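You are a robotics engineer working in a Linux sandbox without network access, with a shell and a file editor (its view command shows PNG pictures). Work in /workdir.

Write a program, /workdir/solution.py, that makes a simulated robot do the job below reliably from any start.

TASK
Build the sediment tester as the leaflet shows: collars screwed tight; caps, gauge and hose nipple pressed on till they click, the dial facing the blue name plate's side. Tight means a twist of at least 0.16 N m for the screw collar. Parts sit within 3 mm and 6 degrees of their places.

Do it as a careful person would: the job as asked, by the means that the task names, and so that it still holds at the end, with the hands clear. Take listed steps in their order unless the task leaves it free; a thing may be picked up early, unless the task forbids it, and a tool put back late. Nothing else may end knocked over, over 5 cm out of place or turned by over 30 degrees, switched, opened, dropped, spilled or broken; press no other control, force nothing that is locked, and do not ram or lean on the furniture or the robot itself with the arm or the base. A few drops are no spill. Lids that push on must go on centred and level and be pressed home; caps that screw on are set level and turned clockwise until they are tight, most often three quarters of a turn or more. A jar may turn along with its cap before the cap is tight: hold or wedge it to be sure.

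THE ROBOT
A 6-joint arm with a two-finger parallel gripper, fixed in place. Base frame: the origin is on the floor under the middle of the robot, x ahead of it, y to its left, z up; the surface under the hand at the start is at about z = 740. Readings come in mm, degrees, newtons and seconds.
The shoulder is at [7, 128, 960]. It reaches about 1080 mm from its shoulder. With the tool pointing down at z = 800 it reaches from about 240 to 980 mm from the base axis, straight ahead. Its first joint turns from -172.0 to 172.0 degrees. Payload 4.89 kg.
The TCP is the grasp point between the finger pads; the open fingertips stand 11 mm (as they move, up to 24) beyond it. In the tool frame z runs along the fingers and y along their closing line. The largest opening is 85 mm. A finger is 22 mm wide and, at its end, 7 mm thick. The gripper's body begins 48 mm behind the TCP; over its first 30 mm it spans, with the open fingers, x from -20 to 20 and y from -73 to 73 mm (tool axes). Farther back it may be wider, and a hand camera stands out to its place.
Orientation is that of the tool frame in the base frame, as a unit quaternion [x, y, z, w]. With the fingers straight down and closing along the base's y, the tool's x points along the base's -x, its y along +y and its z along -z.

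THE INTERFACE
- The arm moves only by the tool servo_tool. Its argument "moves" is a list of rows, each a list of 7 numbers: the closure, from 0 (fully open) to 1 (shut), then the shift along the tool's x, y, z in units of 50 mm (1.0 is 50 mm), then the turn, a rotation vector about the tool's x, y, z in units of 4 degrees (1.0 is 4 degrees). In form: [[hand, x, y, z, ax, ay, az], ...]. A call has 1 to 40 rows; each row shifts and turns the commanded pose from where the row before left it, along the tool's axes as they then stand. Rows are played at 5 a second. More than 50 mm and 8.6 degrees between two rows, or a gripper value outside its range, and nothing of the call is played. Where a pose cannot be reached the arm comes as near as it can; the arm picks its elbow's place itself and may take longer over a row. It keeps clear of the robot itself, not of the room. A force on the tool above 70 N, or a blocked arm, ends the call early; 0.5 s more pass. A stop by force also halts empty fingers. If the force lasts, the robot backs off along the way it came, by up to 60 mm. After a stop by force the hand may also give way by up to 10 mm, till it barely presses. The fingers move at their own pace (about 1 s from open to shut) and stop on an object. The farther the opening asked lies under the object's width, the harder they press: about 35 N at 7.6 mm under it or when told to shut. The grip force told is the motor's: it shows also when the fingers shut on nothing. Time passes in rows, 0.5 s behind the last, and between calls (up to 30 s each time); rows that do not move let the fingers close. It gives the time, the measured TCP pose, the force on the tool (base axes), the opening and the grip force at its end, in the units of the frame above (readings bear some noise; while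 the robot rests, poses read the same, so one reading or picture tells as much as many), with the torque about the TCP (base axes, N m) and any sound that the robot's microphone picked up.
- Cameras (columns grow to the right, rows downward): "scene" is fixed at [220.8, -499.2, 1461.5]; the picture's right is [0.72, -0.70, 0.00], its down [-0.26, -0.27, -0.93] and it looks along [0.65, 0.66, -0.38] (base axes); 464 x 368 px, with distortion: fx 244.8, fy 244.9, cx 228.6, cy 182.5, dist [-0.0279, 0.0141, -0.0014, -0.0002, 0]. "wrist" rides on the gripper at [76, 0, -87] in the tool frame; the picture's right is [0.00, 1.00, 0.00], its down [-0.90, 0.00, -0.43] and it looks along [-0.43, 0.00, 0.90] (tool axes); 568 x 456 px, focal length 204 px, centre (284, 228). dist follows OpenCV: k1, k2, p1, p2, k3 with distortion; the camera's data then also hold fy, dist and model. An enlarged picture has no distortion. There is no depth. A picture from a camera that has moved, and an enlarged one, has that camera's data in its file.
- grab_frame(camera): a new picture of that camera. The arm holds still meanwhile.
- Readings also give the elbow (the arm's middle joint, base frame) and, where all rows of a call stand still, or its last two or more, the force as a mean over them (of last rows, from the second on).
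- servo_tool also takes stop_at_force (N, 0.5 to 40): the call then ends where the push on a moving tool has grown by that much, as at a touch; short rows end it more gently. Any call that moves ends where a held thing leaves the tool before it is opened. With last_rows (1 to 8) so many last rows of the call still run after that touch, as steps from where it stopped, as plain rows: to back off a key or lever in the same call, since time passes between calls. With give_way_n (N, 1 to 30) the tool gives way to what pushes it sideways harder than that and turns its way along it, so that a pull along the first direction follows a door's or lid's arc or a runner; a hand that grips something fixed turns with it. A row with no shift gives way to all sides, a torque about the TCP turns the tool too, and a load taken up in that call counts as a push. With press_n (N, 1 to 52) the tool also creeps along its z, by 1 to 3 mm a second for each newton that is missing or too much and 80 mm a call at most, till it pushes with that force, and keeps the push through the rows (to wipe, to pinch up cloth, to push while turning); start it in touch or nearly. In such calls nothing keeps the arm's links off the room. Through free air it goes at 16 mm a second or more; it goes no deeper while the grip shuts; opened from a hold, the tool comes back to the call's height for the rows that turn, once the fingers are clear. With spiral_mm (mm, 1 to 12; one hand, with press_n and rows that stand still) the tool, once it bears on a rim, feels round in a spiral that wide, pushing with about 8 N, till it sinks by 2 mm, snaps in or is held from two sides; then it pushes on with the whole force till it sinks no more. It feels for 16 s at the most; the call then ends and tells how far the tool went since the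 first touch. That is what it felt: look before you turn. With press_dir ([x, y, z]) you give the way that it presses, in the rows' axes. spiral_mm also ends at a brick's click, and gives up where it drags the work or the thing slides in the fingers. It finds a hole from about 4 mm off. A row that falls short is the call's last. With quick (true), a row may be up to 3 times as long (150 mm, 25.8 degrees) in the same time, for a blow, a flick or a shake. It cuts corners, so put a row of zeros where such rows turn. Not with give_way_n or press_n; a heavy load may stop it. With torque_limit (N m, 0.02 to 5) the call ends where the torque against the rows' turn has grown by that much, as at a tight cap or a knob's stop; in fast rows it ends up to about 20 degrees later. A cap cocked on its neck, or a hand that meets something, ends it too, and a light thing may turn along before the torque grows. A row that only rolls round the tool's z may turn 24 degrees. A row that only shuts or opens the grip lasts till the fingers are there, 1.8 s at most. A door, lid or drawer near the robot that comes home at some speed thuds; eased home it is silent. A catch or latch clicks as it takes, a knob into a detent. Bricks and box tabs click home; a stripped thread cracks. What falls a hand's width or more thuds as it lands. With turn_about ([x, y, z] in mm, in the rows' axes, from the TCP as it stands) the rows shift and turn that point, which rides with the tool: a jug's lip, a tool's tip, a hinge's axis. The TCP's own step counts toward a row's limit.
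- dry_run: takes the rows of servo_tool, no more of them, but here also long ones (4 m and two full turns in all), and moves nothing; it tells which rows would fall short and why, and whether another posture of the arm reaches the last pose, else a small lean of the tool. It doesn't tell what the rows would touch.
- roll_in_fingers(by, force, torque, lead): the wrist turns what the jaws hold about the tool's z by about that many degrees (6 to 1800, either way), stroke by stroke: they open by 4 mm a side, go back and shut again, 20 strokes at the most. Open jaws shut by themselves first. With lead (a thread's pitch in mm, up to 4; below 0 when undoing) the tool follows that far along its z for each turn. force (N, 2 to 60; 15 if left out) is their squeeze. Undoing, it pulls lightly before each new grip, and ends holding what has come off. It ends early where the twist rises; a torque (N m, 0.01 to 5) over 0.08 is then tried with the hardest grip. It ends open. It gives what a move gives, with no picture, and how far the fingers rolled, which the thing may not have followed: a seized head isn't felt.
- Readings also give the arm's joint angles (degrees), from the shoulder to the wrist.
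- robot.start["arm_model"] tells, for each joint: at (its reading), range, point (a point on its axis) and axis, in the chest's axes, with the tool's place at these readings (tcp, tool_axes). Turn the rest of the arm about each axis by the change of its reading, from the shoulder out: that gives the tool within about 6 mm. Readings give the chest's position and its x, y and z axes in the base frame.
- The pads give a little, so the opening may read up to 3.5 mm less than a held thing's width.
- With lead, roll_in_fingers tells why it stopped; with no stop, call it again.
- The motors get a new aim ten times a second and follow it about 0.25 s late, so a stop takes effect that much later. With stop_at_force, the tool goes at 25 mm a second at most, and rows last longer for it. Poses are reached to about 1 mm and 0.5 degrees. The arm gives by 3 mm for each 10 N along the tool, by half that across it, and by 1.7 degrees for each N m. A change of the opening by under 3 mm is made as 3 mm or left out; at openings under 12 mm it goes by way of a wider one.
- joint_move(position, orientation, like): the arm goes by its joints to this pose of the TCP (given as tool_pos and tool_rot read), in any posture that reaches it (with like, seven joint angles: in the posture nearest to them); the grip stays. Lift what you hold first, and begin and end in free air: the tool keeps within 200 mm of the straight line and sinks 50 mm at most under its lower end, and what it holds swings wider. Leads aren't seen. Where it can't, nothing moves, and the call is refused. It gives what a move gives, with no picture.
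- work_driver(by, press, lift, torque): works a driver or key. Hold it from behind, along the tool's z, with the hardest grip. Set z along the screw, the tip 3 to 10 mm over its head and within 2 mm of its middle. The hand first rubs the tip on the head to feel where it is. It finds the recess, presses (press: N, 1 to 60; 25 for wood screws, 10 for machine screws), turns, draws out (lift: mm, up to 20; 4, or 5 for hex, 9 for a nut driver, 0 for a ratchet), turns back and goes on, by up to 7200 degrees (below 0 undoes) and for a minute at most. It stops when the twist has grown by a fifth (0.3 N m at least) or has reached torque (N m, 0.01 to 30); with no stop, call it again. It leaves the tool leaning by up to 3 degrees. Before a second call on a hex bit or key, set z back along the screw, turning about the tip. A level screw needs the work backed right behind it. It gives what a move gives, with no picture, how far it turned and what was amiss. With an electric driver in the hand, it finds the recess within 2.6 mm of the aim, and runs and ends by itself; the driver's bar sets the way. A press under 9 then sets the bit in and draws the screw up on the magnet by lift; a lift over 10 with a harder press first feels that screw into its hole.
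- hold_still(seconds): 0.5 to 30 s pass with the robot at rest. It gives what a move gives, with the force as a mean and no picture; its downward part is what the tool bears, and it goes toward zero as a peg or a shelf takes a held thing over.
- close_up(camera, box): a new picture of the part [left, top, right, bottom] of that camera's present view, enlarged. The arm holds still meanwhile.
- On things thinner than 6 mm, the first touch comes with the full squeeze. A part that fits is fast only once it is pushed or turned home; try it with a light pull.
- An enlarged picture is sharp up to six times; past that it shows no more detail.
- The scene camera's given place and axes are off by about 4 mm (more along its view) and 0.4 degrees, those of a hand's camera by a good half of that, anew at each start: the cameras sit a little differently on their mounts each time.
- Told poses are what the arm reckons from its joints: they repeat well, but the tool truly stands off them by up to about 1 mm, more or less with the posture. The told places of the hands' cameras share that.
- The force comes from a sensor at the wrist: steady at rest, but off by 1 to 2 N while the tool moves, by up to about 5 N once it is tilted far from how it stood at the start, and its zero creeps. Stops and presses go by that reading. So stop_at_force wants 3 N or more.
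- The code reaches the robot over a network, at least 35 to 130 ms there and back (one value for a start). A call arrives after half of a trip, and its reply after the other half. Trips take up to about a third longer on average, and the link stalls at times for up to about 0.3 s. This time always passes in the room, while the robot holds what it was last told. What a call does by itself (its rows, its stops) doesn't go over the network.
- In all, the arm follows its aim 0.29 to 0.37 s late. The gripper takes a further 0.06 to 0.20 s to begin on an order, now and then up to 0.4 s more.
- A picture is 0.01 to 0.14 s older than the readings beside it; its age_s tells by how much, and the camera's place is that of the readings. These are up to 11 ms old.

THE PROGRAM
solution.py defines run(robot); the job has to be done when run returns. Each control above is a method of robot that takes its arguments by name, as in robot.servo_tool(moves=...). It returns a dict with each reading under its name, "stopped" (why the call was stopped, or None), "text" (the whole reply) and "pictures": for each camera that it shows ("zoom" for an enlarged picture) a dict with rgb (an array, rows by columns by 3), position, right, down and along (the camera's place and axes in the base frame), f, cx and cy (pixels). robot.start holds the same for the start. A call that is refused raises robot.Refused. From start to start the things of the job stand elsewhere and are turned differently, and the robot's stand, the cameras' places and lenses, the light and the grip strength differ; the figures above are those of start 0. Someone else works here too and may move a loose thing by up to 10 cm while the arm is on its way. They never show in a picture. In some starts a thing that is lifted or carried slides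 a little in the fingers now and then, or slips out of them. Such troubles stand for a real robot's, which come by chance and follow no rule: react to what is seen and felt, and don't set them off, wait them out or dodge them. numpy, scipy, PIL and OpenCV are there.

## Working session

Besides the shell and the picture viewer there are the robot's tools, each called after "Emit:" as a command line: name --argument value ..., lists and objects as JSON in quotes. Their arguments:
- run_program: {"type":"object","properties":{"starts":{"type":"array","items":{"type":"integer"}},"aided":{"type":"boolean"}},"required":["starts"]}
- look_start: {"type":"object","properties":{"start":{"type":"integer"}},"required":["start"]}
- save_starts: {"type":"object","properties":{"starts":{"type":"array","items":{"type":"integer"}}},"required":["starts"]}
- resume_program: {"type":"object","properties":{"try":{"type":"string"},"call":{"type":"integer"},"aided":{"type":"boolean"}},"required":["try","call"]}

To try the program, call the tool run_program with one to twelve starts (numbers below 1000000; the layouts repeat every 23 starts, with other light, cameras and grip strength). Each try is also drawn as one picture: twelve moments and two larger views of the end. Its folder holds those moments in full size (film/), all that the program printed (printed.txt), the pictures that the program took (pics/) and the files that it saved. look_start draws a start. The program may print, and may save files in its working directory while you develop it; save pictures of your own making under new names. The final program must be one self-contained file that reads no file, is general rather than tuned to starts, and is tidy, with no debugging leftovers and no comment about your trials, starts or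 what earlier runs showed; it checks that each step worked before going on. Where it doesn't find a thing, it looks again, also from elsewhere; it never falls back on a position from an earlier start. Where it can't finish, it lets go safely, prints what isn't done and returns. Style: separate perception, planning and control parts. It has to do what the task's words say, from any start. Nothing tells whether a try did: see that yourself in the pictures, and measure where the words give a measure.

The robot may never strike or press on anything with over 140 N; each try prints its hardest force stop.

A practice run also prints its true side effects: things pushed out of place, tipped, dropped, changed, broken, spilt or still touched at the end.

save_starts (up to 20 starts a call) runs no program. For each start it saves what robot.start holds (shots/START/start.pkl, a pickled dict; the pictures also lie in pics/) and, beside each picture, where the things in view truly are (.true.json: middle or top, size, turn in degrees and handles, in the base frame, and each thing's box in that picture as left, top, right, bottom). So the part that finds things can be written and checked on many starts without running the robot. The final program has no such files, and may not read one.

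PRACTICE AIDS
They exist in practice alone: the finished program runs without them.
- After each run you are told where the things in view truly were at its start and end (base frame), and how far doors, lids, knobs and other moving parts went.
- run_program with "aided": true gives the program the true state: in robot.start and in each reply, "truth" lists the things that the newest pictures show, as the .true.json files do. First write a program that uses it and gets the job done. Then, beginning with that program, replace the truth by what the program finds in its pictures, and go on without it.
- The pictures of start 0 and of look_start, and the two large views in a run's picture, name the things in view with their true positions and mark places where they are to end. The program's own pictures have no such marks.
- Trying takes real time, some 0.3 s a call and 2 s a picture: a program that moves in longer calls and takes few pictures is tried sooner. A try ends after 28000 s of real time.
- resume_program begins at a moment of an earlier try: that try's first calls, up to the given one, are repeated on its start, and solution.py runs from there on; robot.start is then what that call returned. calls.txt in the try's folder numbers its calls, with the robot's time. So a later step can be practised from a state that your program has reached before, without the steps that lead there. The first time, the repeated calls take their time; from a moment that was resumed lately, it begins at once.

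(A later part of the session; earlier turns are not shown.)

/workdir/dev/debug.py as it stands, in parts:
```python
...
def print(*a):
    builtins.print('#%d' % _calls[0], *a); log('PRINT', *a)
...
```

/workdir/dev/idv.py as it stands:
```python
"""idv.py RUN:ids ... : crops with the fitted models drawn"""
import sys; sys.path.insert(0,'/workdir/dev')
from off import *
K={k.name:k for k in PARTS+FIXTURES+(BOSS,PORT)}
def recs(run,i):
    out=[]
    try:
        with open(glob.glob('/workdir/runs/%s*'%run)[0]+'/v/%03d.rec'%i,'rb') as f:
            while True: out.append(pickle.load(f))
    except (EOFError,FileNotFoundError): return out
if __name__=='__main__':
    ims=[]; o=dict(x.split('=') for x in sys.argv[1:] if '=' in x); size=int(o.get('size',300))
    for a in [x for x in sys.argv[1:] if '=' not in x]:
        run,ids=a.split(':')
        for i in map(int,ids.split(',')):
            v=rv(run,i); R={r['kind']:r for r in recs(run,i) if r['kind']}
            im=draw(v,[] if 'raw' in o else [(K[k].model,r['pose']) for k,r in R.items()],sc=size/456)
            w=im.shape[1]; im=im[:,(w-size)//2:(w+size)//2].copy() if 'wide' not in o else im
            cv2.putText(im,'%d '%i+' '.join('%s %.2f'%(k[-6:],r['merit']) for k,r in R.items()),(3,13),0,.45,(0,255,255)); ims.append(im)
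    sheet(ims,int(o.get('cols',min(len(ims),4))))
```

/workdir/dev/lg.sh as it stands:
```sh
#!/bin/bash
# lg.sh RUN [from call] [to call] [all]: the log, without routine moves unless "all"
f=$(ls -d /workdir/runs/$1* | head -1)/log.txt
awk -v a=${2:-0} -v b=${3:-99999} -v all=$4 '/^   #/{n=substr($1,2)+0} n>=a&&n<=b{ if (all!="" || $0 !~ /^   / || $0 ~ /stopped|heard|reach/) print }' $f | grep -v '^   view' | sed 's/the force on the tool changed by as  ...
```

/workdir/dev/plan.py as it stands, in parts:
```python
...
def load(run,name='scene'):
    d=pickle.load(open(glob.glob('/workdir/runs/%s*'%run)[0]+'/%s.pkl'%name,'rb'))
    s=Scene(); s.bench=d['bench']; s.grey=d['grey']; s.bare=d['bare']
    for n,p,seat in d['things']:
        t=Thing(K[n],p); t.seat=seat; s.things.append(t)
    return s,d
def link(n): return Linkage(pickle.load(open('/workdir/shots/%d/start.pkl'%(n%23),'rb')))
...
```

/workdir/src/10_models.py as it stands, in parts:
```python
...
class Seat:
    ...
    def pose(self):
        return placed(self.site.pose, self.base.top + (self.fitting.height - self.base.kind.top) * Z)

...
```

Emit:
run_program --starts '[1,2,3,4,5,6,7,8]'

```text
start 1: the program ran to its end; ended at 1216 s after 593 calls; force stops 0; side effects: none; picture: runs/041_start1/film.png
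truly, at the start (base frame, mm): tester manifold middle [728.0, 233.0, 780.0], turned -135.0 degrees; pad support middle [514.0, 658.0, 752.0], turned 3.0 degrees; cotton pad middle [327.0, 507.0, 771.0], turned -46.0 degrees; filter funnel middle [924.0, 146.0, 797.0], turned -45.0 degrees; pad support middle [539.0, 569.0, 752.0], turned 41.0 degrees; cotton pad middle [374.0, 459.0, 771.0], turned -46.0 degrees; filter funnel middle [984.0, 86.0, 797.0], turned -45.0 degrees; pad support middle [572.0, 467.0, 752.0], turned -117.0 degrees; cotton pad middle [422.0, 410.0, 771.0], turned -46.0 degrees; filter funnel middle [1044.0, 26.0, 797.0], turned -45.0 degrees; screw collar middle [873.0, 95.0, 774.0], turned -45.0 degrees; dust cap middle [378.0, 558.0, 766.0], turned -46.0 degrees; screw collar middle [933.0, 35.0, 774.0], turned -45.0 degrees; dust cap middle [426.0, 509.0, 766.0], turned -46.0 degrees; screw collar middle [993.0, -25.0, 774.0], turned -45.0 degrees; dust cap middle [473.0, 461.0, 766.0], turned -46.0 degrees
truly, at the end (base frame, mm): tester manifold middle [728.0, 233.0, 780.0], turned -135.0 degrees; filter funnel middle [728.0, 233.0, 863.0], turned -103.0 degrees; filter funnel middle [793.0, 297.0, 863.0], turned 73.0 degrees; filter funnel middle [664.0, 169.0, 863.0], turned 106.0 degrees; screw collar middle [728.0, 233.0, 826.0], turned -58.0 degrees; dust cap middle [664.0, 169.0, 899.0], turned -91.0 degrees; screw collar middle [793.0, 296.0, 826.0], turned -32.0 degrees; dust cap middle [793.0, 297.0, 899.0], turned -84.0 degrees; screw collar middle [664.0, 170.0, 826.0], turned 109.0 degrees; dust cap middle [728.0, 233.0, 899.0], turned -76.0 degrees; vacuum gauge middle [675.0, -62.0, 749.0], turned -144.0 degrees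; funnel board middle [933.0, 35.0, 750.0], turned -45.0 degrees
#408 dust cap: it is not in the fingers
#532 vacuum gauge: cannot make out the port
#567 vacuum gauge: cannot make out the port
#587 vacuum gauge: cannot make out the port
#593 'stop for development'
#593 views 131 real 2019 cpu 154

start 2: the program ran to its end; ended at 1125 s after 517 calls; force stops 0; side effects: none; picture: runs/041_start2/film.png
truly, at the start (base frame, mm): tester manifold middle [559.0, 346.0, 780.0], turned 57.0 degrees; pad support middle [353.0, 721.0, 752.0], turned 79.0 degrees; cotton pad middle [259.0, 533.0, 771.0], turned -49.0 degrees; filter funnel middle [818.0, 182.0, 797.0], turned -45.0 degrees; pad support middle [412.0, 575.0, 758.0], turned -49.0 degrees; cotton pad middle [303.0, 481.0, 771.0], turned -49.0 degrees; filter funnel middle [878.0, 122.0, 797.0], turned -45.0 degrees; pad support middle [509.0, 555.0, 752.0], turned 73.0 degrees; cotton pad middle [347.0, 430.0, 771.0], turned -49.0 degrees; filter funnel middle [938.0, 62.0, 797.0], turned -45.0 degrees; screw collar middle [767.0, 131.0, 774.0], turned -45.0 degrees; dust cap middle [314.0, 580.0, 766.0], turned -49.0 degrees; screw collar middle [827.0, 71.0, 774.0], turned -45.0 degrees; dust cap middle [358.0, 528.0, 766.0], turned -49.0 degrees; screw collar middle [887.0, 11.0, 774.0], turned -45.0 degrees; dust cap middle [402.0, 477.0, 766.0], turned -49.0 degrees
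truly, at the end (base frame, mm): tester manifold middle [559.0, 346.0, 780.0], turned 57.0 degrees; pad support middle [609.0, 422.0, 818.0], turned 42.0 degrees; cotton pad middle [511.0, 271.0, 830.0], turned -97.0 degrees; filter funnel middle [818.0, 182.0, 797.0], turned -45.0 degrees; pad support middle [510.0, 271.0, 818.0], turned -83.0 degrees; cotton pad middle [589.0, 291.0, 746.0], turned -80.0 degrees; pad support middle [559.0, 346.0, 818.0], turned 41.0 degrees; cotton pad middle [560.0, 346.0, 830.0], turned -67.0 degrees; screw collar middle [767.0, 131.0, 774.0], turned -45.0 degrees; dust cap middle [314.0, 580.0, 766.0], turned -49.0 degrees; dust cap middle [358.0, 528.0, 766.0], turned -49.0 degrees; dust cap middle [402.0, 477.0, 766.0], turned -49.0 degrees; vacuum gauge middle [671.0, 15.0, 749.0], turned 28.0 degrees; hose nipple middle [626.0, 45.0, 749.0], turned 97.0 degrees; leaflet middle [809.0, 527.0, 873.0], turned -45.0 degrees; funnel board middle [827.0, 71.0, 750.0], turned -45.0 degrees
#178 cotton pad: it is not in the fingers
#318 cotton pad: a move ended early (out of reach)
#406 cotton pad: a move ended early (out of reach)
#495 cotton pad: a move ended early (out of reach)
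#512 cotton pad: none lies where it can be taken
#513 cotton pad: none lies where it can be taken
#514 cotton pad: none lies where it can be taken
#515 cotton pad: none lies where it can be taken
#516 cotton pad: none lies where it can be taken
#517 'stop for development'
#517 views 314 real 1839 cpu 613

start 3: the program ran to its end; ended at 1174 s after 555 calls; force stops 0; side effects: none; picture: runs/041_start3/film.png
truly, at the start (base frame, mm): tester manifold middle [732.0, 296.0, 780.0], turned -109.0 degrees; pad support middle [421.0, 741.0, 752.0], turned -179.0 degrees; cotton pad middle [377.0, 561.0, 771.0], turned -45.0 degrees; filter funnel middle [924.0, 217.0, 797.0], turned -45.0 degrees; pad support middle [527.0, 615.0, 758.0], turned -45.0 degrees; cotton pad middle [425.0, 513.0, 771.0], turned -45.0 degrees; filter funnel middle [984.0, 157.0, 797.0], turned -45.0 degrees; pad support middle [575.0, 567.0, 758.0], turned -45.0 degrees; cotton pad middle [473.0, 465.0, 771.0], turned -45.0 degrees; filter funnel middle [1044.0, 97.0, 797.0], turned -45.0 degrees; screw collar middle [873.0, 166.0, 774.0], turned -45.0 degrees; dust cap middle [428.0, 612.0, 766.0], turned -45.0 degrees; screw collar middle [933.0, 106.0, 774.0], turned -45.0 degrees; dust cap middle [476.0, 564.0, 766.0], turned -45.0 degrees; screw collar middle [993.0, 46.0, 774.0], turned -45.0 degrees; dust cap middle [524.0, 516.0, 766.0], turned -45.0 degrees
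truly, at the end (base frame, mm): tester manifold middle [732.0, 296.0, 780.0], turned -109.0 degrees; filter funnel middle [732.0, 296.0, 863.0], turned 17.0 degrees; filter funnel middle [762.0, 381.0, 863.0], turned 47.0 degrees; filter funnel middle [704.0, 211.0, 863.0], turned 69.0 degrees; screw collar middle [732.0, 296.0, 825.0], turned -63.0 degrees; dust cap middle [704.0, 211.0, 899.0], turned -79.0 degrees; screw collar middle [761.0, 381.0, 826.0], turned -25.0 degrees; dust cap middle [762.0, 381.0, 899.0], turned -79.0 degrees; screw collar middle [703.0, 211.0, 826.0], turned 41.0 degrees; dust cap middle [732.0, 296.0, 899.0], turned -64.0 degrees; vacuum gauge middle [783.0, 445.0, 819.0], turned 117.0 degrees; hose nipple middle [874.0, -38.0, 749.0], turned -99.0 degrees; leaflet middle [866.0, 583.0, 873.0], turned -46.0 degrees; pad board middle [476.0, 564.0, 755.0], turned -45.0 degrees; funnel board middle [933.0, 106.0, 750.0], turned -45.0 degrees
#301 screw collar: it is no longer where it was
#311 screw collar: it is not in the fingers
#509 vacuum gauge: it is not in the fingers
#516 vacuum gauge: it is no longer where it was
#522 vacuum gauge: it is no longer where it was
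#555 'stop for development'
#555 views 141 real 2067 cpu 170

start 4: the program ran to its end; ended at 1246 s after 666 calls; force stops 0; side effects: none; picture: runs/041_start4/film.png
truly, at the start (base frame, mm): tester manifold middle [685.0, 211.0, 780.0], turned 0.0 degrees; pad support middle [509.0, 581.0, 752.0], turned 70.0 degrees; cotton pad middle [350.0, 382.0, 771.0], turned -33.0 degrees; filter funnel middle [955.0, 17.0, 797.0], turned -55.0 degrees; pad support middle [486.0, 465.0, 758.0], turned -33.0 degrees; cotton pad middle [407.0, 345.0, 771.0], turned -33.0 degrees; filter funnel middle [1004.0, -52.0, 797.0], turned -55.0 degrees; pad support middle [568.0, 479.0, 752.0], turned 113.0 degrees; cotton pad middle [464.0, 308.0, 771.0], turned -33.0 degrees; filter funnel middle [1054.0, -121.0, 797.0], turned -55.0 degrees; screw collar middle [896.0, -24.0, 774.0], turned -55.0 degrees; dust cap middle [389.0, 442.0, 766.0], turned -33.0 degrees; screw collar middle [946.0, -94.0, 774.0], turned -55.0 degrees; dust cap middle [446.0, 405.0, 766.0], turned -33.0 degrees; screw collar middle [995.0, -163.0, 774.0], turned -55.0 degrees; dust cap middle [504.0, 368.0, 766.0], turned -33.0 degrees
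truly, at the end (base frame, mm): tester manifold middle [685.0, 211.0, 780.0], turned 0.0 degrees; filter funnel middle [684.0, 211.0, 863.0], turned -58.0 degrees; filter funnel middle [595.0, 211.0, 863.0], turned 88.0 degrees; filter funnel middle [774.0, 211.0, 863.0], turned -33.0 degrees; screw collar middle [685.0, 211.0, 826.0], turned -4.0 degrees; dust cap middle [774.0, 211.0, 899.0], turned -62.0 degrees; screw collar middle [595.0, 211.0, 826.0], turned -17.0 degrees; dust cap middle [595.0, 211.0, 899.0], turned -48.0 degrees; screw collar middle [775.0, 211.0, 826.0], turned 129.0 degrees; dust cap middle [684.0, 211.0, 899.0], turned -62.0 degrees; vacuum gauge middle [527.0, 211.0, 818.0], turned 0.0 degrees; hose nipple middle [670.0, 26.0, 749.0], turned -80.0 degrees; funnel board middle [946.0, -94.0, 750.0], turned -55.0 degrees; leaflet middle [912.0, 414.0, 873.0], turned -49.0 degrees; pad board middle [446.0, 405.0, 755.0], turned -33.0 degrees
#666 'stop for development'
#666 views 136 real 2307 cpu 123

start 5: the program ran to its end; ended at 2019 s after 962 calls; force stops 0; side effects: none; picture: runs/041_start5/film.png
truly, at the start (base frame, mm): tester manifold middle [698.0, 360.0, 780.0], turned -130.0 degrees; pad support middle [359.0, 762.0, 752.0], turned 103.0 degrees; cotton pad middle [339.0, 598.0, 771.0], turned -45.0 degrees; filter funnel middle [884.0, 264.0, 797.0], turned -44.0 degrees; pad support middle [489.0, 652.0, 758.0], turned -45.0 degrees; cotton pad middle [387.0, 550.0, 771.0], turned -45.0 degrees; filter funnel middle [945.0, 204.0, 797.0], turned -44.0 degrees; pad support middle [590.0, 633.0, 752.0], turned -63.0 degrees; cotton pad middle [436.0, 502.0, 771.0], turned -45.0 degrees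; filter funnel middle [1006.0, 145.0, 797.0], turned -44.0 degrees; screw collar middle [834.0, 212.0, 774.0], turned -44.0 degrees; dust cap middle [390.0, 649.0, 766.0], turned -45.0 degrees; screw collar middle [895.0, 153.0, 774.0], turned -44.0 degrees; dust cap middle [438.0, 601.0, 766.0], turned -45.0 degrees; screw collar middle [956.0, 94.0, 774.0], turned -44.0 degrees; dust cap middle [486.0, 553.0, 766.0], turned -45.0 degrees
truly, at the end (base frame, mm): tester manifold middle [698.0, 360.0, 780.0], turned -130.0 degrees; filter funnel middle [699.0, 360.0, 863.0], turned -62.0 degrees; filter funnel middle [756.0, 429.0, 863.0], turned 156.0 degrees; filter funnel middle [640.0, 292.0, 863.0], turned 63.0 degrees; screw collar middle [698.0, 360.0, 826.0], turned 3.0 degrees; dust cap middle [640.0, 292.0, 899.0], turned -70.0 degrees; screw collar middle [756.0, 429.0, 826.0], turned -7.0 degrees; dust cap middle [756.0, 429.0, 899.0], turned -69.0 degrees; screw collar middle [640.0, 291.0, 826.0], turned 80.0 degrees; dust cap middle [699.0, 360.0, 899.0], turned -70.0 degrees; vacuum gauge middle [866.0, 17.0, 761.0], turned -74.0 degrees; hose nipple middle [743.0, 126.0, 749.0], turned 178.0 degrees; pad board middle [438.0, 601.0, 755.0], turned -45.0 degrees; leaflet middle [876.0, 608.0, 873.0], turned -47.0 degrees
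#225 pad support: it is no longer where it was
#683 vacuum gauge: cannot make out the port
#726 vacuum gauge: cannot make out the port
#767 vacuum gauge: cannot make out the port
#800 vacuum gauge: it is no longer where it was
#961 vacuum gauge: none lies where it can be taken
#962 'stop for development'
#962 views 429 real 3456 cpu 724

start 6: the program ran to its end; ended at 495 s after 158 calls; force stops 0; side effects: none; picture: runs/041_start6/film.png
truly, at the start (base frame, mm): tester manifold middle [656.0, 372.0, 780.0], turned 31.0 degrees; pad support middle [538.0, 696.0, 752.0], turned 15.0 degrees; cotton pad middle [359.0, 572.0, 771.0], turned -52.0 degrees; filter funnel middle [997.0, 182.0, 797.0], turned -66.0 degrees; pad support middle [515.0, 606.0, 758.0], turned -52.0 degrees; cotton pad middle [400.0, 518.0, 771.0], turned -52.0 degrees; filter funnel middle [1032.0, 104.0, 797.0], turned -66.0 degrees; pad support middle [593.0, 503.0, 752.0], turned 56.0 degrees; cotton pad middle [442.0, 465.0, 771.0], turned -52.0 degrees; filter funnel middle [1067.0, 27.0, 797.0], turned -66.0 degrees; screw collar middle [931.0, 152.0, 774.0], turned -66.0 degrees; dust cap middle [416.0, 616.0, 766.0], turned -52.0 degrees; screw collar middle [967.0, 75.0, 774.0], turned -66.0 degrees; dust cap middle [458.0, 562.0, 766.0], turned -52.0 degrees; screw collar middle [1002.0, -3.0, 774.0], turned -66.0 degrees; dust cap middle [499.0, 508.0, 766.0], turned -52.0 degrees
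truly, at the end (base frame, mm): tester manifold middle [656.0, 372.0, 780.0], turned 31.0 degrees; pad support middle [732.0, 418.0, 818.0], turned -13.0 degrees; cotton pad middle [359.0, 572.0, 771.0], turned -52.0 degrees; filter funnel middle [997.0, 182.0, 797.0], turned -66.0 degrees; pad support middle [579.0, 325.0, 818.0], turned -81.0 degrees; cotton pad middle [657.0, 371.0, 830.0], turned -67.0 degrees; filter funnel middle [1032.0, 104.0, 797.0], turned -66.0 degrees; pad support middle [657.0, 372.0, 818.0], turned 121.0 degrees; cotton pad middle [442.0, 465.0, 771.0], turned -52.0 degrees; screw collar middle [931.0, 152.0, 774.0], turned -66.0 degrees; dust cap middle [416.0, 616.0, 766.0], turned -52.0 degrees; screw collar middle [967.0, 75.0, 774.0], turned -66.0 degrees; dust cap middle [458.0, 562.0, 766.0], turned -52.0 degrees; dust cap middle [499.0, 508.0, 766.0], turned -52.0 degrees; vacuum gauge middle [790.0, 120.0, 749.0], turned 131.0 degrees; leaflet middle [863.0, 604.0, 873.0], turned -43.0 degrees
#150 cotton pad: none lies where it can be taken
#151 cotton pad: none lies where it can be taken
#152 cotton pad: none lies where it can be taken
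#153 cotton pad: none lies where it can be taken
#154 cotton pad: none lies where it can be taken
#155 cotton pad: none lies where it can be taken
#156 cotton pad: none lies where it can be taken
#157 cotton pad: none lies where it can be taken
#158 'stop for development'
#158 views 67 real 912 cpu 288

start 7: the program ran to its end; ended at 1149 s after 544 calls; force stops 0; side effects: none; picture: runs/041_start7/film.png
truly, at the start (base frame, mm): tester manifold middle [710.0, 360.0, 780.0], turned -36.0 degrees; pad support middle [445.0, 727.0, 752.0], turned -5.0 degrees; cotton pad middle [323.0, 506.0, 771.0], turned -39.0 degrees; filter funnel middle [936.0, 121.0, 797.0], turned -65.0 degrees; pad support middle [466.0, 576.0, 758.0], turned -39.0 degrees; cotton pad middle [376.0, 464.0, 771.0], turned -39.0 degrees; filter funnel middle [972.0, 44.0, 797.0], turned -65.0 degrees; pad support middle [519.0, 534.0, 758.0], turned -39.0 degrees; cotton pad middle [429.0, 421.0, 771.0], turned -39.0 degrees; filter funnel middle [1008.0, -33.0, 797.0], turned -65.0 degrees; screw collar middle [871.0, 91.0, 774.0], turned -65.0 degrees; dust cap middle [368.0, 563.0, 766.0], turned -39.0 degrees; screw collar middle [907.0, 14.0, 774.0], turned -65.0 degrees; dust cap middle [421.0, 520.0, 766.0], turned -39.0 degrees; screw collar middle [943.0, -63.0, 774.0], turned -65.0 degrees; dust cap middle [474.0, 478.0, 766.0], turned -39.0 degrees
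truly, at the end (base frame, mm): tester manifold middle [710.0, 360.0, 780.0], turned -36.0 degrees; filter funnel middle [711.0, 360.0, 863.0], turned 65.0 degrees; filter funnel middle [639.0, 413.0, 863.0], turned 38.0 degrees; filter funnel middle [782.0, 307.0, 863.0], turned 94.0 degrees; screw collar middle [710.0, 360.0, 826.0], turned -25.0 degrees; dust cap middle [782.0, 307.0, 899.0], turned -64.0 degrees; screw collar middle [638.0, 413.0, 826.0], turned -30.0 degrees; dust cap middle [639.0, 413.0, 899.0], turned -60.0 degrees; screw collar middle [783.0, 307.0, 826.0], turned -33.0 degrees; dust cap middle [711.0, 360.0, 899.0], turned -45.0 degrees; vacuum gauge middle [695.0, -26.0, 749.0], turned -172.0 degrees; hose nipple middle [752.0, 148.0, 749.0], turned -142.0 degrees; funnel board middle [907.0, 14.0, 750.0], turned -65.0 degrees
#496 vacuum gauge: cannot make out the port
#514 vacuum gauge: cannot make out the port
#534 vacuum gauge: cannot make out the port
#544 'stop for development'
#544 views 129 real 1905 cpu 120

start 8: the program ran to its end; ended at 2171 s after 1055 calls; force stops 0; side effects: none; picture: runs/041_start8/film.png
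truly, at the start (base frame, mm): tester manifold middle [688.0, 338.0, 780.0], turned 103.0 degrees; pad support middle [513.0, 726.0, 752.0], turned 169.0 degrees; cotton pad middle [336.0, 579.0, 771.0], turned -53.0 degrees; filter funnel middle [915.0, 218.0, 797.0], turned -42.0 degrees; pad support middle [493.0, 610.0, 758.0], turned -53.0 degrees; cotton pad middle [377.0, 524.0, 771.0], turned -53.0 degrees; filter funnel middle [979.0, 162.0, 797.0], turned -42.0 degrees; pad support middle [533.0, 555.0, 758.0], turned -53.0 degrees; cotton pad middle [417.0, 469.0, 771.0], turned -53.0 degrees; filter funnel middle [1043.0, 106.0, 797.0], turned -42.0 degrees; screw collar middle [868.0, 164.0, 774.0], turned -42.0 degrees; dust cap middle [394.0, 622.0, 766.0], turned -53.0 degrees; screw collar middle [931.0, 108.0, 774.0], turned -42.0 degrees; dust cap middle [435.0, 567.0, 766.0], turned -53.0 degrees; screw collar middle [995.0, 52.0, 774.0], turned -42.0 degrees; dust cap middle [475.0, 512.0, 766.0], turned -53.0 degrees
truly, at the end (base frame, mm): tester manifold middle [688.0, 338.0, 780.0], turned 103.0 degrees; filter funnel middle [688.0, 337.0, 863.0], turned -175.0 degrees; cotton pad middle [708.0, 248.0, 830.0], turned -86.0 degrees; filter funnel middle [708.0, 250.0, 863.0], turned 119.0 degrees; filter funnel middle [668.0, 425.0, 863.0], turned 152.0 degrees; screw collar middle [688.0, 338.0, 825.0], turned -100.0 degrees; dust cap middle [394.0, 622.0, 766.0], turned -53.0 degrees; screw collar middle [709.0, 250.0, 832.0], turned -32.0 degrees; dust cap middle [435.0, 567.0, 766.0], turned -53.0 degrees; screw collar middle [993.0, 52.0, 774.0], turned -43.0 degrees; dust cap middle [475.0, 512.0, 766.0], turned -53.0 degrees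; vacuum gauge middle [882.0, -21.0, 749.0], turned -150.0 degrees; hose nipple middle [826.0, 13.0, 749.0], turned -166.0 degrees; funnel board middle [931.0, 108.0, 750.0], turned -42.0 degrees; wipes pack middle [1276.0, 258.0, 777.0], turned -45.0 degrees
#271 cotton pad: it is no longer where it was
#465 screw collar: it sits askew
#469 screw collar: it is no longer where it was
#596 screw collar: it does not go down into its place
#688 screw collar: it does not go down into its place
#775 screw collar: it does not go down into its place
#859 screw collar: it does not go down into its place
#951 screw collar: it does not go down into its place
#1049 screw collar: it does not go down into its place
#1055 'stop for development'
#1055 views 332 real 3663 cpu 407
```

```bash
cd /workdir
dev/lg.sh 041_start1 505 | cut -c1-140; echo; dev/lg.sh 041_start4 560 | grep -v "^ #" | cut -c1-140
```

```text
HAND v117 vacuum gauge [-21.62 15.71 15.03] d [0.72 0.56 -1.55] rot [1.3 -3.8 0.5] m 0.70
HAND v118 vacuum gauge [-21.58 15.79 15.05] d [0.04 0.08 0.02] rot [-0. -0. -0.2] m 0.71
 #522 t1039 [673.6 -57.4 767.6] F [0.1 -0.4 0.9] Tw 0.02 w 39.6 30.0 stopped in row 7: FORCE
LOWER True [-0.06 0.24 0.21] F [0.1 -0.4 0.9]
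SEAT 15 vacuum gauge try 2 call 524 10:50:07 cpu 126
PLAN 0.3s vacuum gauge [678. -53.2 748.9] tilt 90 dir 170 seat [-14. -16. 39.] [0.6 0.5 -0.6] | lean 45 roll -42 open 54 c 6.7 | lean 52 rol
SIGHT v119 vacuum gauge [677.4 -54.1 748.8] tilt 88 dir 167 d [-0.83 -1.93 -0.76] rot 3.9 m 0.49
HAND v120 vacuum gauge [-13.78 -18.89 38.17] d [0.61 -3.09 -1.42] rot [3.8 -3.4 5.4] m 0.59
STAND v120 port [840.56 345.16 797.87] d [0. 0. 0.] axis [-0. -0.] yaw -135.3 m 0.00
PRINT vacuum gauge: cannot make out the port
 #536 t1078 [657.7 -55.5 769.] F [-1.2 0.4 0.3] Tw 0.04 w 39.3 29.6 stopped in row 24: FORCE
SEAT 15 vacuum gauge try 3 call 538 10:50:59 cpu 128
FIX v121 manifold manifold [727.6 233.8 783.8] tilt 0 dir -135 0.60
PLAN 0.2s vacuum gauge [677.7 -54.6 749.2] tilt 88 dir 167 seat [-14. -16. 37.] [0.6 0.5 -0.6] | lean 43 roll -39 open 54 c 6.6 | lean 52 ro
SIGHT v122 vacuum gauge [677.3 -52.1 748.9] tilt 88 dir 178 d [0.13 6.32 -0.55] rot 11.2 m 0.56
SEAT 15 vacuum gauge try 4 call 542 10:51:09 cpu 129
PLAN 18.7s vacuum gauge [677.3 -52.1 748.9] tilt 88 dir 178 park [-32. 0. 18.] [1. -0. -0.] | lean 3 roll -15 open 54 c 1.0 | lean 0 roll -7
SIGHT v123 vacuum gauge [677.9 -52.4 748.5] tilt 89 dir 177 d [0.56 -0.87 0.01] rot 2.3 m 0.68
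HAND v124 vacuum gauge [-31.41 -0.07 18.09] d [0.09 0.01 -0.3] rot [0.4 -0.5 0.4] m 0.73
 #557 t1129 [667.2 -51.3 767.7] F [0.3 0.3 0.8] Tw 0.01 w 39.6 29.6 stopped in row 7: FORCE
LOWER True [-0.09 -0.06 0.88] F [0.3 0.3 0.8]
SEAT 15 vacuum gauge try 5 call 559 10:52:05 cpu 149
PLAN 0.2s vacuum gauge [678.1 -53. 749.3] tilt 90 dir 170 seat [-14. -16. 37.] [0.6 0.5 -0.6] | lean 45 roll -42 open 54 c 7.2 | lean 52 rol
SIGHT v125 vacuum gauge [677.4 -53.3 749.3] tilt 89 dir 171 d [-0.68 -0.08 -0.51] rot 2.3 m 0.49
HAND v126 vacuum gauge [-18.65 -3.45 40.08] d [-4.57 12.5 2.47] rot [-16.8 -2.6 -16.7] m 0.62
STAND v126 port [840.56 345.16 797.87] d [0. 0. 0.] axis [-0. -0.] yaw -135.3 m 0.00
PRINT vacuum gauge: cannot make out the port
 #571 t1167 [659.1 -52. 766.6] F [-1.3 1.4 0.7] Tw 0.03 w 39.6 30.1 stopped in row 24: FORCE
SEAT 15 vacuum gauge try 6 call 573 10:52:49 cpu 150
FIX v127 manifold manifold [728.3 233.9 783.8] tilt 0 dir -135 0.56
PLAN 0.2s vacuum gauge [679.5 -54.7 749.5] tilt 89 dir 171 seat [-14. -16. 37.] [0.6 0.5 -0.6] | lean 44 roll -44 open 54 c 6.9 | lean 52 ro
SIGHT v128 vacuum gauge [678.2 -56.4 749.1] tilt 89 dir 162 d [-2.13 -5.15 -0.56] rot 9.8 m 0.44
SEAT 15 vacuum gauge try 7 call 577 10:52:57 cpu 152
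PLAN 0.2s vacuum gauge [678.2 -56.4 749.1] tilt 89 dir 162 seat [-14. -16. 39.] [0.6 0.5 -0.6] | lean 43 roll -32 open 54 c 6.3 | lean 52 ro
SIGHT v129 vacuum gauge [677.8 -58.4 748.9] tilt 89 dir 150 d [-1.95 -5.53 -0.08] rot 11.2 m 0.51
SEAT 15 vacuum gauge try 8 call 579 10:53:00 cpu 152
PLAN 0.2s vacuum gauge [677.8 -58.4 748.9] tilt 89 dir 150 seat [-14. -16. 39.] [0.6 0.5 -0.6] | lean 43 roll -19 open 54 c 6.4 | lean 52 ro
SIGHT v130 vacuum gauge [677.8 -58.4 748.8] tilt 89 dir 150 d [-0.09 -0.22 -0.15] rot 0.6 m 0.53
HAND v131 vacuum gauge [-18.54 -3.22 41.79] d [-3.78 12.46 1.98] rot [-17.6 -3.4 -16.7] m 0.59
STAND v131 port [840.51 345. 797.87] d [-0.05 -0.16 -0.] axis [-0. -0.] yaw -135.3 m 0.03
PRINT vacuum gauge: cannot make out the port
 #591 t1213 [659.5 -47.9 768.2] F [-1.3 1.9 0.3] Tw 0.02 w 39.6 29.8 stopped in row 24: FORCE
SEAT 15 vacuum gauge try 9 call 593 10:53:43 cpu 154
PRINT 'stop for development'
PRINT views 131 real 2019 cpu 154

LOWER True [0.29 0.24 -2.49] F [-0.4 0. -0.4]
SEAT 16 hose nipple try 2 call 565 10:55:10 cpu 108
PLAN 1.8s hose nipple [671.7 27.2 745.2] tilt 90 dir -170 park [-7. -0. 22.] [1. -0. 0.] | lean 0 roll -20 open 32 c 1.2 | lean 0 roll -20 o
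SIGHT v124 hose nipple [676.5 20. 745.2] tilt 90 dir -170 d [4.88 -7.25 -0.14] rot 0.4 m 0.64
SEAT 16 hose nipple try 3 call 568 10:55:22 cpu 110
PLAN 1.9s hose nipple [676.5 20. 745.2] tilt 90 dir -170 park [-7. 0. 22.] [1. 0. -0.] | lean 0 roll -21 open 32 c 1.2 | lean 0 roll -20 ope
SIGHT v125 hose nipple [676.3 20.2 745.1] tilt 90 dir -170 d [-0.27 0.31 -0.09] rot 0.4 m 0.61
HAND v126 hose nipple [-8.18 -0.39 21.89] d [-0.81 -0.79 -0.47] rot [-0. -1.1 0.2] m 0.48
LOWER True [0.11 -0.13 -2.85] F [0.1 0.2 -0.7]
SEAT 16 hose nipple try 4 call 582 10:55:46 cpu 113
PLAN 1.8s hose nipple [670.9 27.3 745.1] tilt 90 dir -170 park [-7. 0. 22.] [1. 0. -0.] | lean 0 roll -20 open 32 c 1.2 | lean 0 roll -20 op
SIGHT v127 hose nipple [670.1 26.5 745.1] tilt 90 dir -169 d [-0.75 -0.64 -0.07] rot 0.5 m 0.61
HAND v128 hose nipple [-7.92 -0.43 21.36] d [-0.63 -0.17 -0.46] rot [-0. -0.9 0.1] m 0.48
LOWER True [0.14 0.19 -3.18] F [-0.2 0.3 -0.6]
SEAT 16 hose nipple try 5 call 594 10:56:05 cpu 115
PLAN 1.8s hose nipple [670.9 27. 745.3] tilt 90 dir -170 park [-7. -0. 22.] [1. -0. 0.] | lean 0 roll -20 open 32 c 1.2 | lean 0 roll -20 op
SIGHT v129 hose nipple [670.1 27.4 745.2] tilt 90 dir -170 d [-0.81 0.55 -0.14] rot 0.7 m 0.63
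HAND v130 hose nipple [-7.05 -0.52 21.15] d [0.14 0.09 -0.42] rot [-0. -1.2 0.8] m 0.49
LOWER True [0.26 0.27 -3.44] F [0.3 0. -0.2]
SEAT 16 hose nipple try 6 call 608 10:56:28 cpu 117
PLAN 1.9s hose nipple [671. 26.6 745.3] tilt 90 dir -170 park [-7. 0. 22.] [1. 0. -0.] | lean 0 roll -20 open 32 c 1.2 | lean 0 roll -20 ope
SIGHT v131 hose nipple [670.2 27. 745.2] tilt 90 dir -169 d [-0.85 0.45 -0.14] rot 0.4 m 0.60
HAND v132 hose nipple [-7.77 -0.34 21.02] d [-0.28 -1.29 -0.2] rot [0. -0.8 -0.] m 0.48
LOWER True [0.16 0.07 -3.53] F [0. 0.3 -0.5]
SEAT 16 hose nipple try 7 call 628 10:56:57 cpu 119
PLAN 1.8s hose nipple [670.9 28.1 745.6] tilt 90 dir -170 park [-7. 0. 22.] [1. 0. -0.] | lean 0 roll -20 open 32 c 1.1 | lean 0 roll -20 op
SIGHT v133 hose nipple [670.2 27.9 745.5] tilt 90 dir -170 d [-0.76 -0.07 -0.16] rot 0.6 m 0.61
HAND v134 hose nipple [-7.29 -0.45 21.6] d [-0.52 -0.5 -0.24] rot [0. -1.1 0.1] m 0.47
LOWER True [0.21 0.07 -3.33] F [0.3 0.5 -0.6]
SEAT 16 hose nipple try 8 call 650 10:57:31 cpu 121
PLAN 1.9s hose nipple [670.4 27.1 745.2] tilt 90 dir -170 park [-7. -0. 22.] [1. -0. 0.] | lean 0 roll -20 open 32 c 1.2 | lean 0 roll -20 o
SIGHT v135 hose nipple [669.9 27.3 745.1] tilt 90 dir -170 d [-0.55 0.22 -0.09] rot 0.4 m 0.62
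HAND v136 hose nipple [-8.47 -0.33 21.63] d [-0.43 -0.39 -0.35] rot [-0. -1. 0.3] m 0.46
LOWER True [-0.26 0.14 -3.02] F [0.3 0.2 -0.3]
SEAT 16 hose nipple try 9 call 666 10:57:56 cpu 123
PRINT 'stop for development'
PRINT views 136 real 2307 cpu 123
```

```bash
cd /workdir; dev/lg.sh 041_start3 490 | grep -v "^ #.*FORCE" | cut -c1-165; echo; dev/lg.sh 041_start6 140 151| grep -v "^ #" | cut -c1-165; echo;  dev/lg.sh 041_start7 480 500| grep -v "^ #" | cut -c1-165
```

```text
LOWER True [0.14 -0.02 1.07] F [0.6 -0.6 1.1]
STAND v124 dust cap [703.23 211.86 893.98] d [-0.11 0.41 -0.19] axis [-0.3 -0.3] yaw -33.8 m 0.81
STAND v125 dust cap [704.28 211.98 892.9] d [1.03 0.49 -0.24] axis [-0.3 -0.4] yaw -33.8 m 0.82
SEAT 15 vacuum gauge try 1 call 501 10:50:13 cpu 117
PLAN 5.9s vacuum gauge [725.5 70.1 748.6] tilt 88 dir 165 port [-22. -0. 34.] [0.9 0. -0.5] | lean 28 roll 11 open 45 c 6.0 | lean 60 roll -146 open 4
SIGHT v126 vacuum gauge [725.8 68.3 748.8] tilt 91 dir 166 d [0.36 -1.6 1.1] rot 3.4 m 0.69
SEAT 15 vacuum gauge try 2 call 503 10:50:29 cpu 123
PLAN 6.0s vacuum gauge [725.8 68.3 748.8] tilt 91 dir 166 port [9. 22. 38.] [-0.4 -0.7 -0.6] | lean 53 roll 143 open 54 c 5.6 | lean 56 roll -25 open 
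SIGHT v127 vacuum gauge [725.6 68.3 748.7] tilt 91 dir 166 d [-0.22 -0.02 -0.08] rot 0.7 m 0.64
 #509 t1018 [702.7 64.8 789.1] F [-2.4 2.1 -2.2] Tw 0.02 w 26.2 0.0 stopped in row 4: the held thing left the tool
PRINT vacuum gauge: it is not in the fingers
SEAT 15 vacuum gauge try 3 call 510 10:50:56 cpu 129
FIX v128 manifold manifold [733. 298.2 784.2] tilt 0 dir -109 0.53
IDENT v129 vacuum gauge [728.8 72.2 748.9] tilt 88 dir 168 merit 0.62 2.6s
PLAN 6.7s vacuum gauge [728.8 72.2 748.9] tilt 88 dir 168 port [6. 22. 39.] [-0.4 -0.7 -0.6] | lean 60 roll 145 open 54 c 7.2 | lean 52 roll -18 open 
IDENT v130 None merit 0.00 1.3s
SIGHT v130 vacuum gauge [728.8 72.2 748.9] tilt 88 dir 168 d [0. 0. 0.] rot 0.0 m 0.00
PRINT vacuum gauge: it is no longer where it was
SEAT 15 vacuum gauge try 4 call 517 10:51:35 cpu 141
FIX v131 manifold manifold [733.1 298.1 784.2] tilt 0 dir -109 0.54
IDENT v132 vacuum gauge [728.7 72.2 748.9] tilt 88 dir 168 merit 0.61 2.4s
PLAN 6.0s vacuum gauge [728.7 72.2 748.9] tilt 88 dir 168 port [6. 22. 39.] [-0.4 -0.7 -0.6] | lean 60 roll 145 open 54 c 7.3 | lean 52 roll -18 open 
IDENT v133 None merit 0.00 1.3s
SIGHT v133 vacuum gauge [728.7 72.2 748.9] tilt 88 dir 168 d [0. 0. 0.] rot 0.0 m 0.00
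PRINT vacuum gauge: it is no longer where it was
SEAT 15 vacuum gauge try 5 call 523 10:52:08 cpu 152
FIX v134 manifold manifold [733. 298.2 784.2] tilt 0 dir -109 0.53
IDENT v135 vacuum gauge [728.6 72.3 748.8] tilt 88 dir 168 merit 0.60 2.4s
PLAN 6.3s vacuum gauge [728.6 72.3 748.8] tilt 88 dir 168 port [9. 22. 38.] [-0.4 -0.7 -0.6] | lean 53 roll 141 open 54 c 6.0 | lean 56 roll -25 open 
SIGHT v136 vacuum gauge [728.2 70.1 748.7] tilt 88 dir 170 d [-0.28 -1.67 0.02] rot 3.2 m 0.64
STAND v137 port [783.04 445.81 798.12] d [-0.23 -1.77 0.05] axis [-0. 0.] yaw -108.7 m 0.89
HAND v138 vacuum gauge [8.14 22.66 37.69] d [-0.49 -0.07 -0.38] rot [-0.1 1.8 0.2] m 0.70
STAND v138 port [783.27 445.76 797.97] d [0.24 -0.05 -0.15] axis [-0.1 0.] yaw -108.7 m 0.89
LOWER True [0.1 -0.09 0.88] F [-1. -0.2 1.2]
SEAT 15 vacuum gauge try 6 call 549 10:53:32 cpu 163
PLAN 0.0s vacuum gauge [783.5 445.8 818.8] tilt 0 dir 116 seat [0. -0. 48.] [-0. 0. -1.] | lean 0 roll 86 open 32 c 0.9 | lean 0 roll -49 open 32 c 0.
SIGHT v139 vacuum gauge [782.2 448.8 819.4] tilt 18 dir -62 d [-4.21 8.55 1.61] rot 18.0 m 0.52
SEAT 15 vacuum gauge try 7 call 551 10:53:38 cpu 163
PLAN 5.5s vacuum gauge [782.2 448.8 819.4] tilt 18 dir -62 seat [9. 16. 47.] [-0.1 -0.5 -0.9] | lean 49 roll 150 open 54 c 7.4 | lean 31 roll 30 open 
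SIGHT v140 vacuum gauge [783.8 445.2 819.2] tilt 2 dir 120 d [3.97 -9.49 -1.19] rot 18.7 m 0.52
SEAT 15 vacuum gauge try 8 call 553 10:53:54 cpu 169
PLAN 0.1s vacuum gauge [783.8 445.2 819.2] tilt 2 dir 120 seat [0. -0. 48.] [-0. 0. -1.] | lean 2 roll 82 open 32 c 1.3 | lean 0 roll -49 open 32 c 0.
SIGHT v141 vacuum gauge [781.5 448.6 819.8] tilt 18 dir -59 d [-4.94 9.07 1.58] rot 18.6 m 0.56
SEAT 15 vacuum gauge try 9 call 555 10:53:59 cpu 170
PRINT 'stop for development'
PRINT views 141 real 2067 cpu 170

LOWER True [0.34 -0.11 -2.21] F [0.2 0.2 1.2]
STAND v67 cotton pad [657.18 371.41 828.69] d [0.08 0.06 -0.7] axis [-0.1 0.2] yaw 31.5 m 0.77
SEAT 4 cotton pad try 1 call 150 10:28:27 cpu 100
PLAN 23.2s NONE
PRINT cotton pad: none lies where it can be taken
SEAT 4 cotton pad try 2 call 151 10:29:16 cpu 124
PLAN 23.5s NONE
PRINT cotton pad: none lies where it can be taken

HAND v116 vacuum gauge [26.24 -22.41 26.03] d [-0.58 0.63 0.01] rot [-0.3 -3.2 -0.6] m 0.72
LOWER True [0.28 -0.03 0.11] F [-0.4 0.4 0.9]
SEAT 15 vacuum gauge try 2 call 488 10:48:54 cpu 110
PLAN 0.3s vacuum gauge [703.2 -16. 748.9] tilt 90 dir 170 seat [-14. 16. 39.] [0.6 -0.5 -0.6] | lean 45 roll 28 open 54 c 6.7 | lean 52 roll -3 open 5
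SIGHT v117 vacuum gauge [703.7 -16.2 748.7] tilt 91 dir 169 d [0.49 -0.4 -0.06] rot 0.9 m 0.69
HAND v118 vacuum gauge [-7.96 25.85 32.95] d [6.3 9.17 -6.67] rot [-17. 0.3 -17.1] m 0.52
STAND v118 port [583. 453.94 797.94] d [-0.3 -0.46 0.] axis [0. 0.] yaw -36.1 m 0.00
PRINT vacuum gauge: cannot make out the port
```

```bash
cd /workdir; python3 dev/idv.py 041_start7:117,118 041_start1:125,126 041_start3:130,139 size=440 cols=3
```

```text
(no output)
```

View /tmp/m.png

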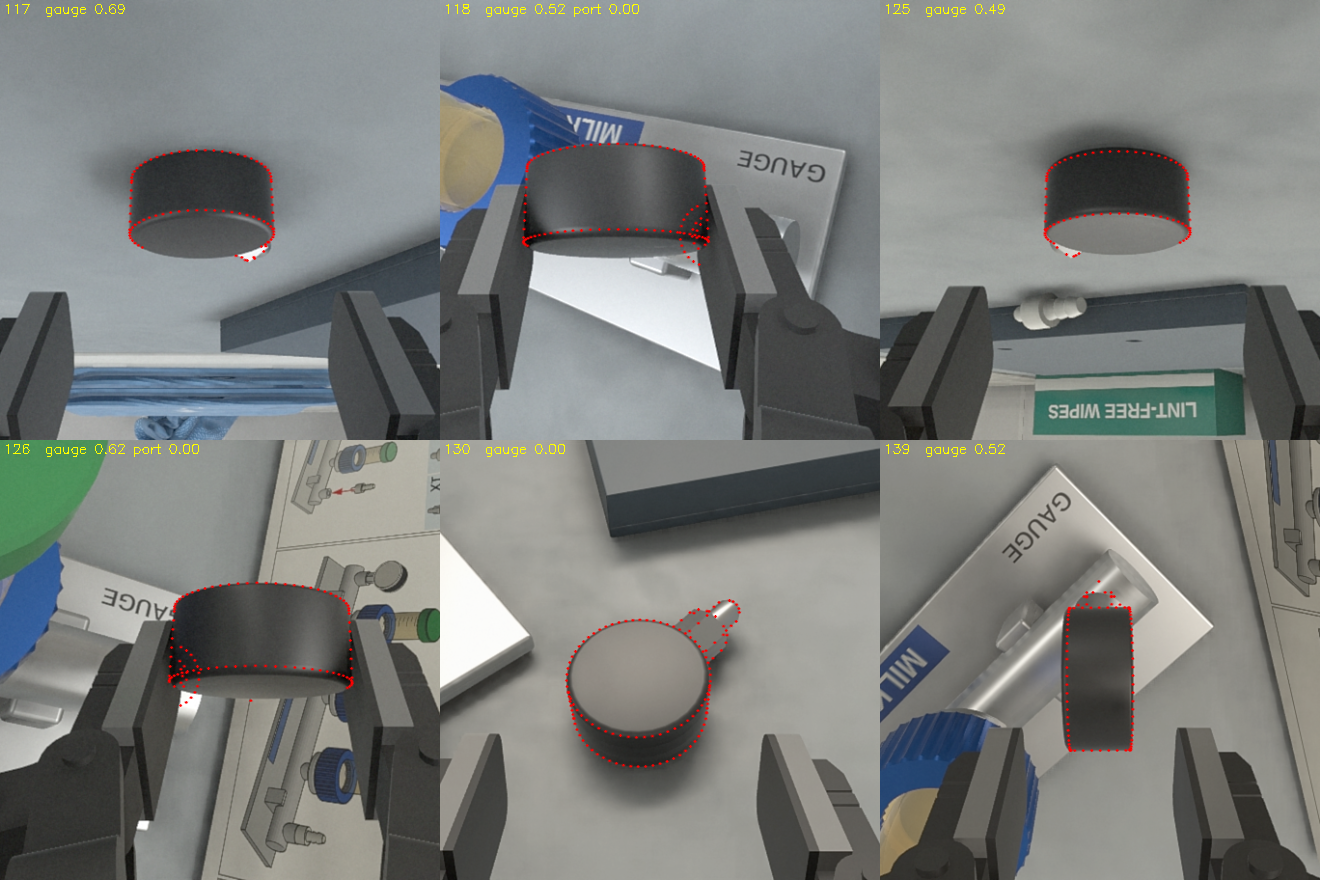

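```bash
cd /workdir; cat > /tmp/t.py <<'EOF'
import sys; sys.path.insert(0,'/workdir/dev')
from plan import *
s,d=load('041_start6','end'); L=link(6)
print(s.bench)
for t in s.things: print(t.kind.name,t.pose[:3,3],round(t.tilt),t.seat)
EOF
python3 /tmp/t.py | head -22; dev/lg.sh 041_start6 0 150 | grep -v "^ #" | grep -i "pad \[\|CAL" | cut -c1-165
```

```text
IDENT v17 cotton pad [399.7 519.8 771.3] tilt 0 dir -0 merit 0.93 2.9s
CAL 7 [-1.11 -1.24 0.2] [-0.03 -0.1 0.09] [400.6 518.46 769.82] 0.33558933645438077
IDENT v28 cotton pad [442.6 464.1 771.2] tilt 0 dir 0 merit 0.76 2.7s
IDENT v31 cotton pad [442.6 464.1 771.2] tilt 0 dir 0 merit 0.77 4.3s
IDENT v39 cotton pad [400.7 518.7 770.9] tilt 0 dir 0 merit 0.94 3.1s
IDENT v41 cotton pad [359.3 572.5 770.9] tilt 0 dir 0 merit 0.87 3.0s
SEAT 0 pad support try 1 call 71 10:24:59 cpu 81
SEAT 1 pad support try 1 call 90 10:25:56 cpu 84
SEAT 2 pad support try 1 call 110 10:26:44 cpu 86
SEAT 3 cotton pad try 1 call 128 10:27:25 cpu 87
PLAN 12.3s cotton pad [400.7 518.7 770.9] tilt 0 dir 0 seat [0. -0. 21.] [-0. 0. -1.] | lean 0 roll -1 open 46 c 0.8 | lean 0 roll -10 open 46 c 1.6
SIGHT v64 cotton pad [400.3 518.4 770.9] tilt 0 dir -0 d [-0.39 -0.25 0.02] rot 0.0 m 0.78
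HAND v66 cotton pad [-0.1 0.44 21.68] d [-0.32 0.75 0.] rot [0.5 -1.8 0.] m 0.69
STAND v67 cotton pad [657.18 371.41 828.69] d [0.08 0.06 -0.7] axis [-0.1 0.2] yaw 31.5 m 0.77
SEAT 4 cotton pad try 1 call 150 10:28:27 cpu 100Traceback (most recent call last):
  File "/tmp/t.py", line 3, in <module>
    s,d=load('041_start6','end'); L=link(6)
        ~~~~^^^^^^^^^^^^^^^^^^^^
  File "/workdir/dev/plan.py", line 5, in load
    d=pickle.load(open(glob.glob('/workdir/runs/%s*'%run)[0]+'/%s.pkl'%name,'rb'))
                  ~~~~^^^^^^^^^^^^^^^^^^^^^^^^^^^^^^^^^^^^^^^^^^^^^^^^^^^^^^^^^^^
FileNotFoundError: [Errno 2] No such file or directory: '/workdir/runs/041_start6/end.pkl'
```

```bash
cd /workdir; sed -i 's/load(.041_start6.,.end.)/load("041_start6","s04")/' /tmp/t.py; python3 /tmp/t.py | head -22; dev/lg.sh 041_start6 0 71 | grep "IDENT" | cut -c1-100 | tail -22
```

```text
739.8204136005419
funnel board [967.58  74.39 740.12] 0 None
manifold [656.75 371.69 739.76] 0 None
pad board [454.83 560.43 739.85] 0 None
dust cap [499.4  508.18 760.14] 0 None
pad support [657.08 371.35 820.5 ] 0 0
cotton pad [442.56 464.11 770.17] 0 None
cotton pad [442.56 464.13 770.18] 0 None
dust cap [457.81 562.66 759.84] 0 None
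dust cap [416.33 616.65 759.87] 0 None
pad support [578.95 324.7  820.43] 0 1
pad support [732.3  418.37 820.46] 0 2
cotton pad [657.18 371.41 828.69] 0 3
screw collar [932.23 151.81 760.25] 0 None
screw collar [1003.06   -3.09  760.27] 0 None
screw collar [967.65  74.4  760.29] 0 None
filter funnel [998.   181.74 760.1 ] 0 None
filter funnel [1068.82   26.82  760.16] 0 None
filter funnel [1033.42  104.34  760.08] 0 None
vacuum gauge [806.8  132.59 748.63] 90 None
hose nipple [877.61 -10.17 748.41] 89 None
IDENT v28 cotton pad [442.6 464.1 771.2] tilt 0 dir 0 merit 0.76 2.7s
IDENT v29 None merit 0.00 2.2s
IDENT v30 pad support [483.4 426.9 758.8] tilt 90 dir 130 merit 0.02 2.1s
IDENT v31 cotton pad [442.6 464.1 771.2] tilt 0 dir 0 merit 0.77 4.3s
IDENT v32 pad support [512.7 287.3 752.] tilt 0 dir 0 merit 0.09 1.9s
IDENT v34 dust cap [457.8 562.7 765.8] tilt 0 dir -0 merit 0.75 0.6s
IDENT v35 dust cap [416.3 616.6 765.9] tilt 0 dir -0 merit 0.65 0.6s
IDENT v36 pad support [515. 606.6 758.3] tilt 0 dir -0 merit 1.11 2.8s
IDENT v37 pad support [538.7 696.8 752.2] tilt 0 dir -0 merit 1.06 2.1s
IDENT v38 pad support [673.2 687.9 758.8] tilt 92 dir 134 merit 0.43 1.9s
IDENT v39 cotton pad [400.7 518.7 770.9] tilt 0 dir 0 merit 0.94 3.1s
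IDENT v40 pad support [574.6 494.1 771.8] tilt 43 dir 149 merit 0.17 5.1s
IDENT v41 cotton pad [359.3 572.5 770.9] tilt 0 dir 0 merit 0.87 3.0s
IDENT v43 screw collar [932.2 151.8 774.] tilt 0 dir -0 merit 0.73 0.7s
IDENT v44 screw collar [1003. -3.1 774.] tilt 0 dir 0 merit 0.71 0.7s
IDENT v45 screw collar [967.6 74.4 774.] tilt 0 dir -0 merit 0.74 0.7s
IDENT v46 filter funnel [997.9 181.8 797.6] tilt 0 dir 0 merit 0.71 1.3s
IDENT v47 filter funnel [1068.8 26.9 797.7] tilt 0 dir 0 merit 0.72 1.2s
IDENT v48 filter funnel [1033.4 104.4 797.6] tilt 0 dir 0 merit 0.70 1.3s
IDENT v49 vacuum gauge [791.3 119.6 748.6] tilt 90 dir -140 merit 0.61 2.2s
IDENT v50 hose nipple [882.3 -21.2 748.8] tilt 90 dir -68 merit 0.52 2.2s
IDENT v51 hose nipple [881.5 -20.8 748.8] tilt 90 dir -68 merit 0.55 2.3s
```

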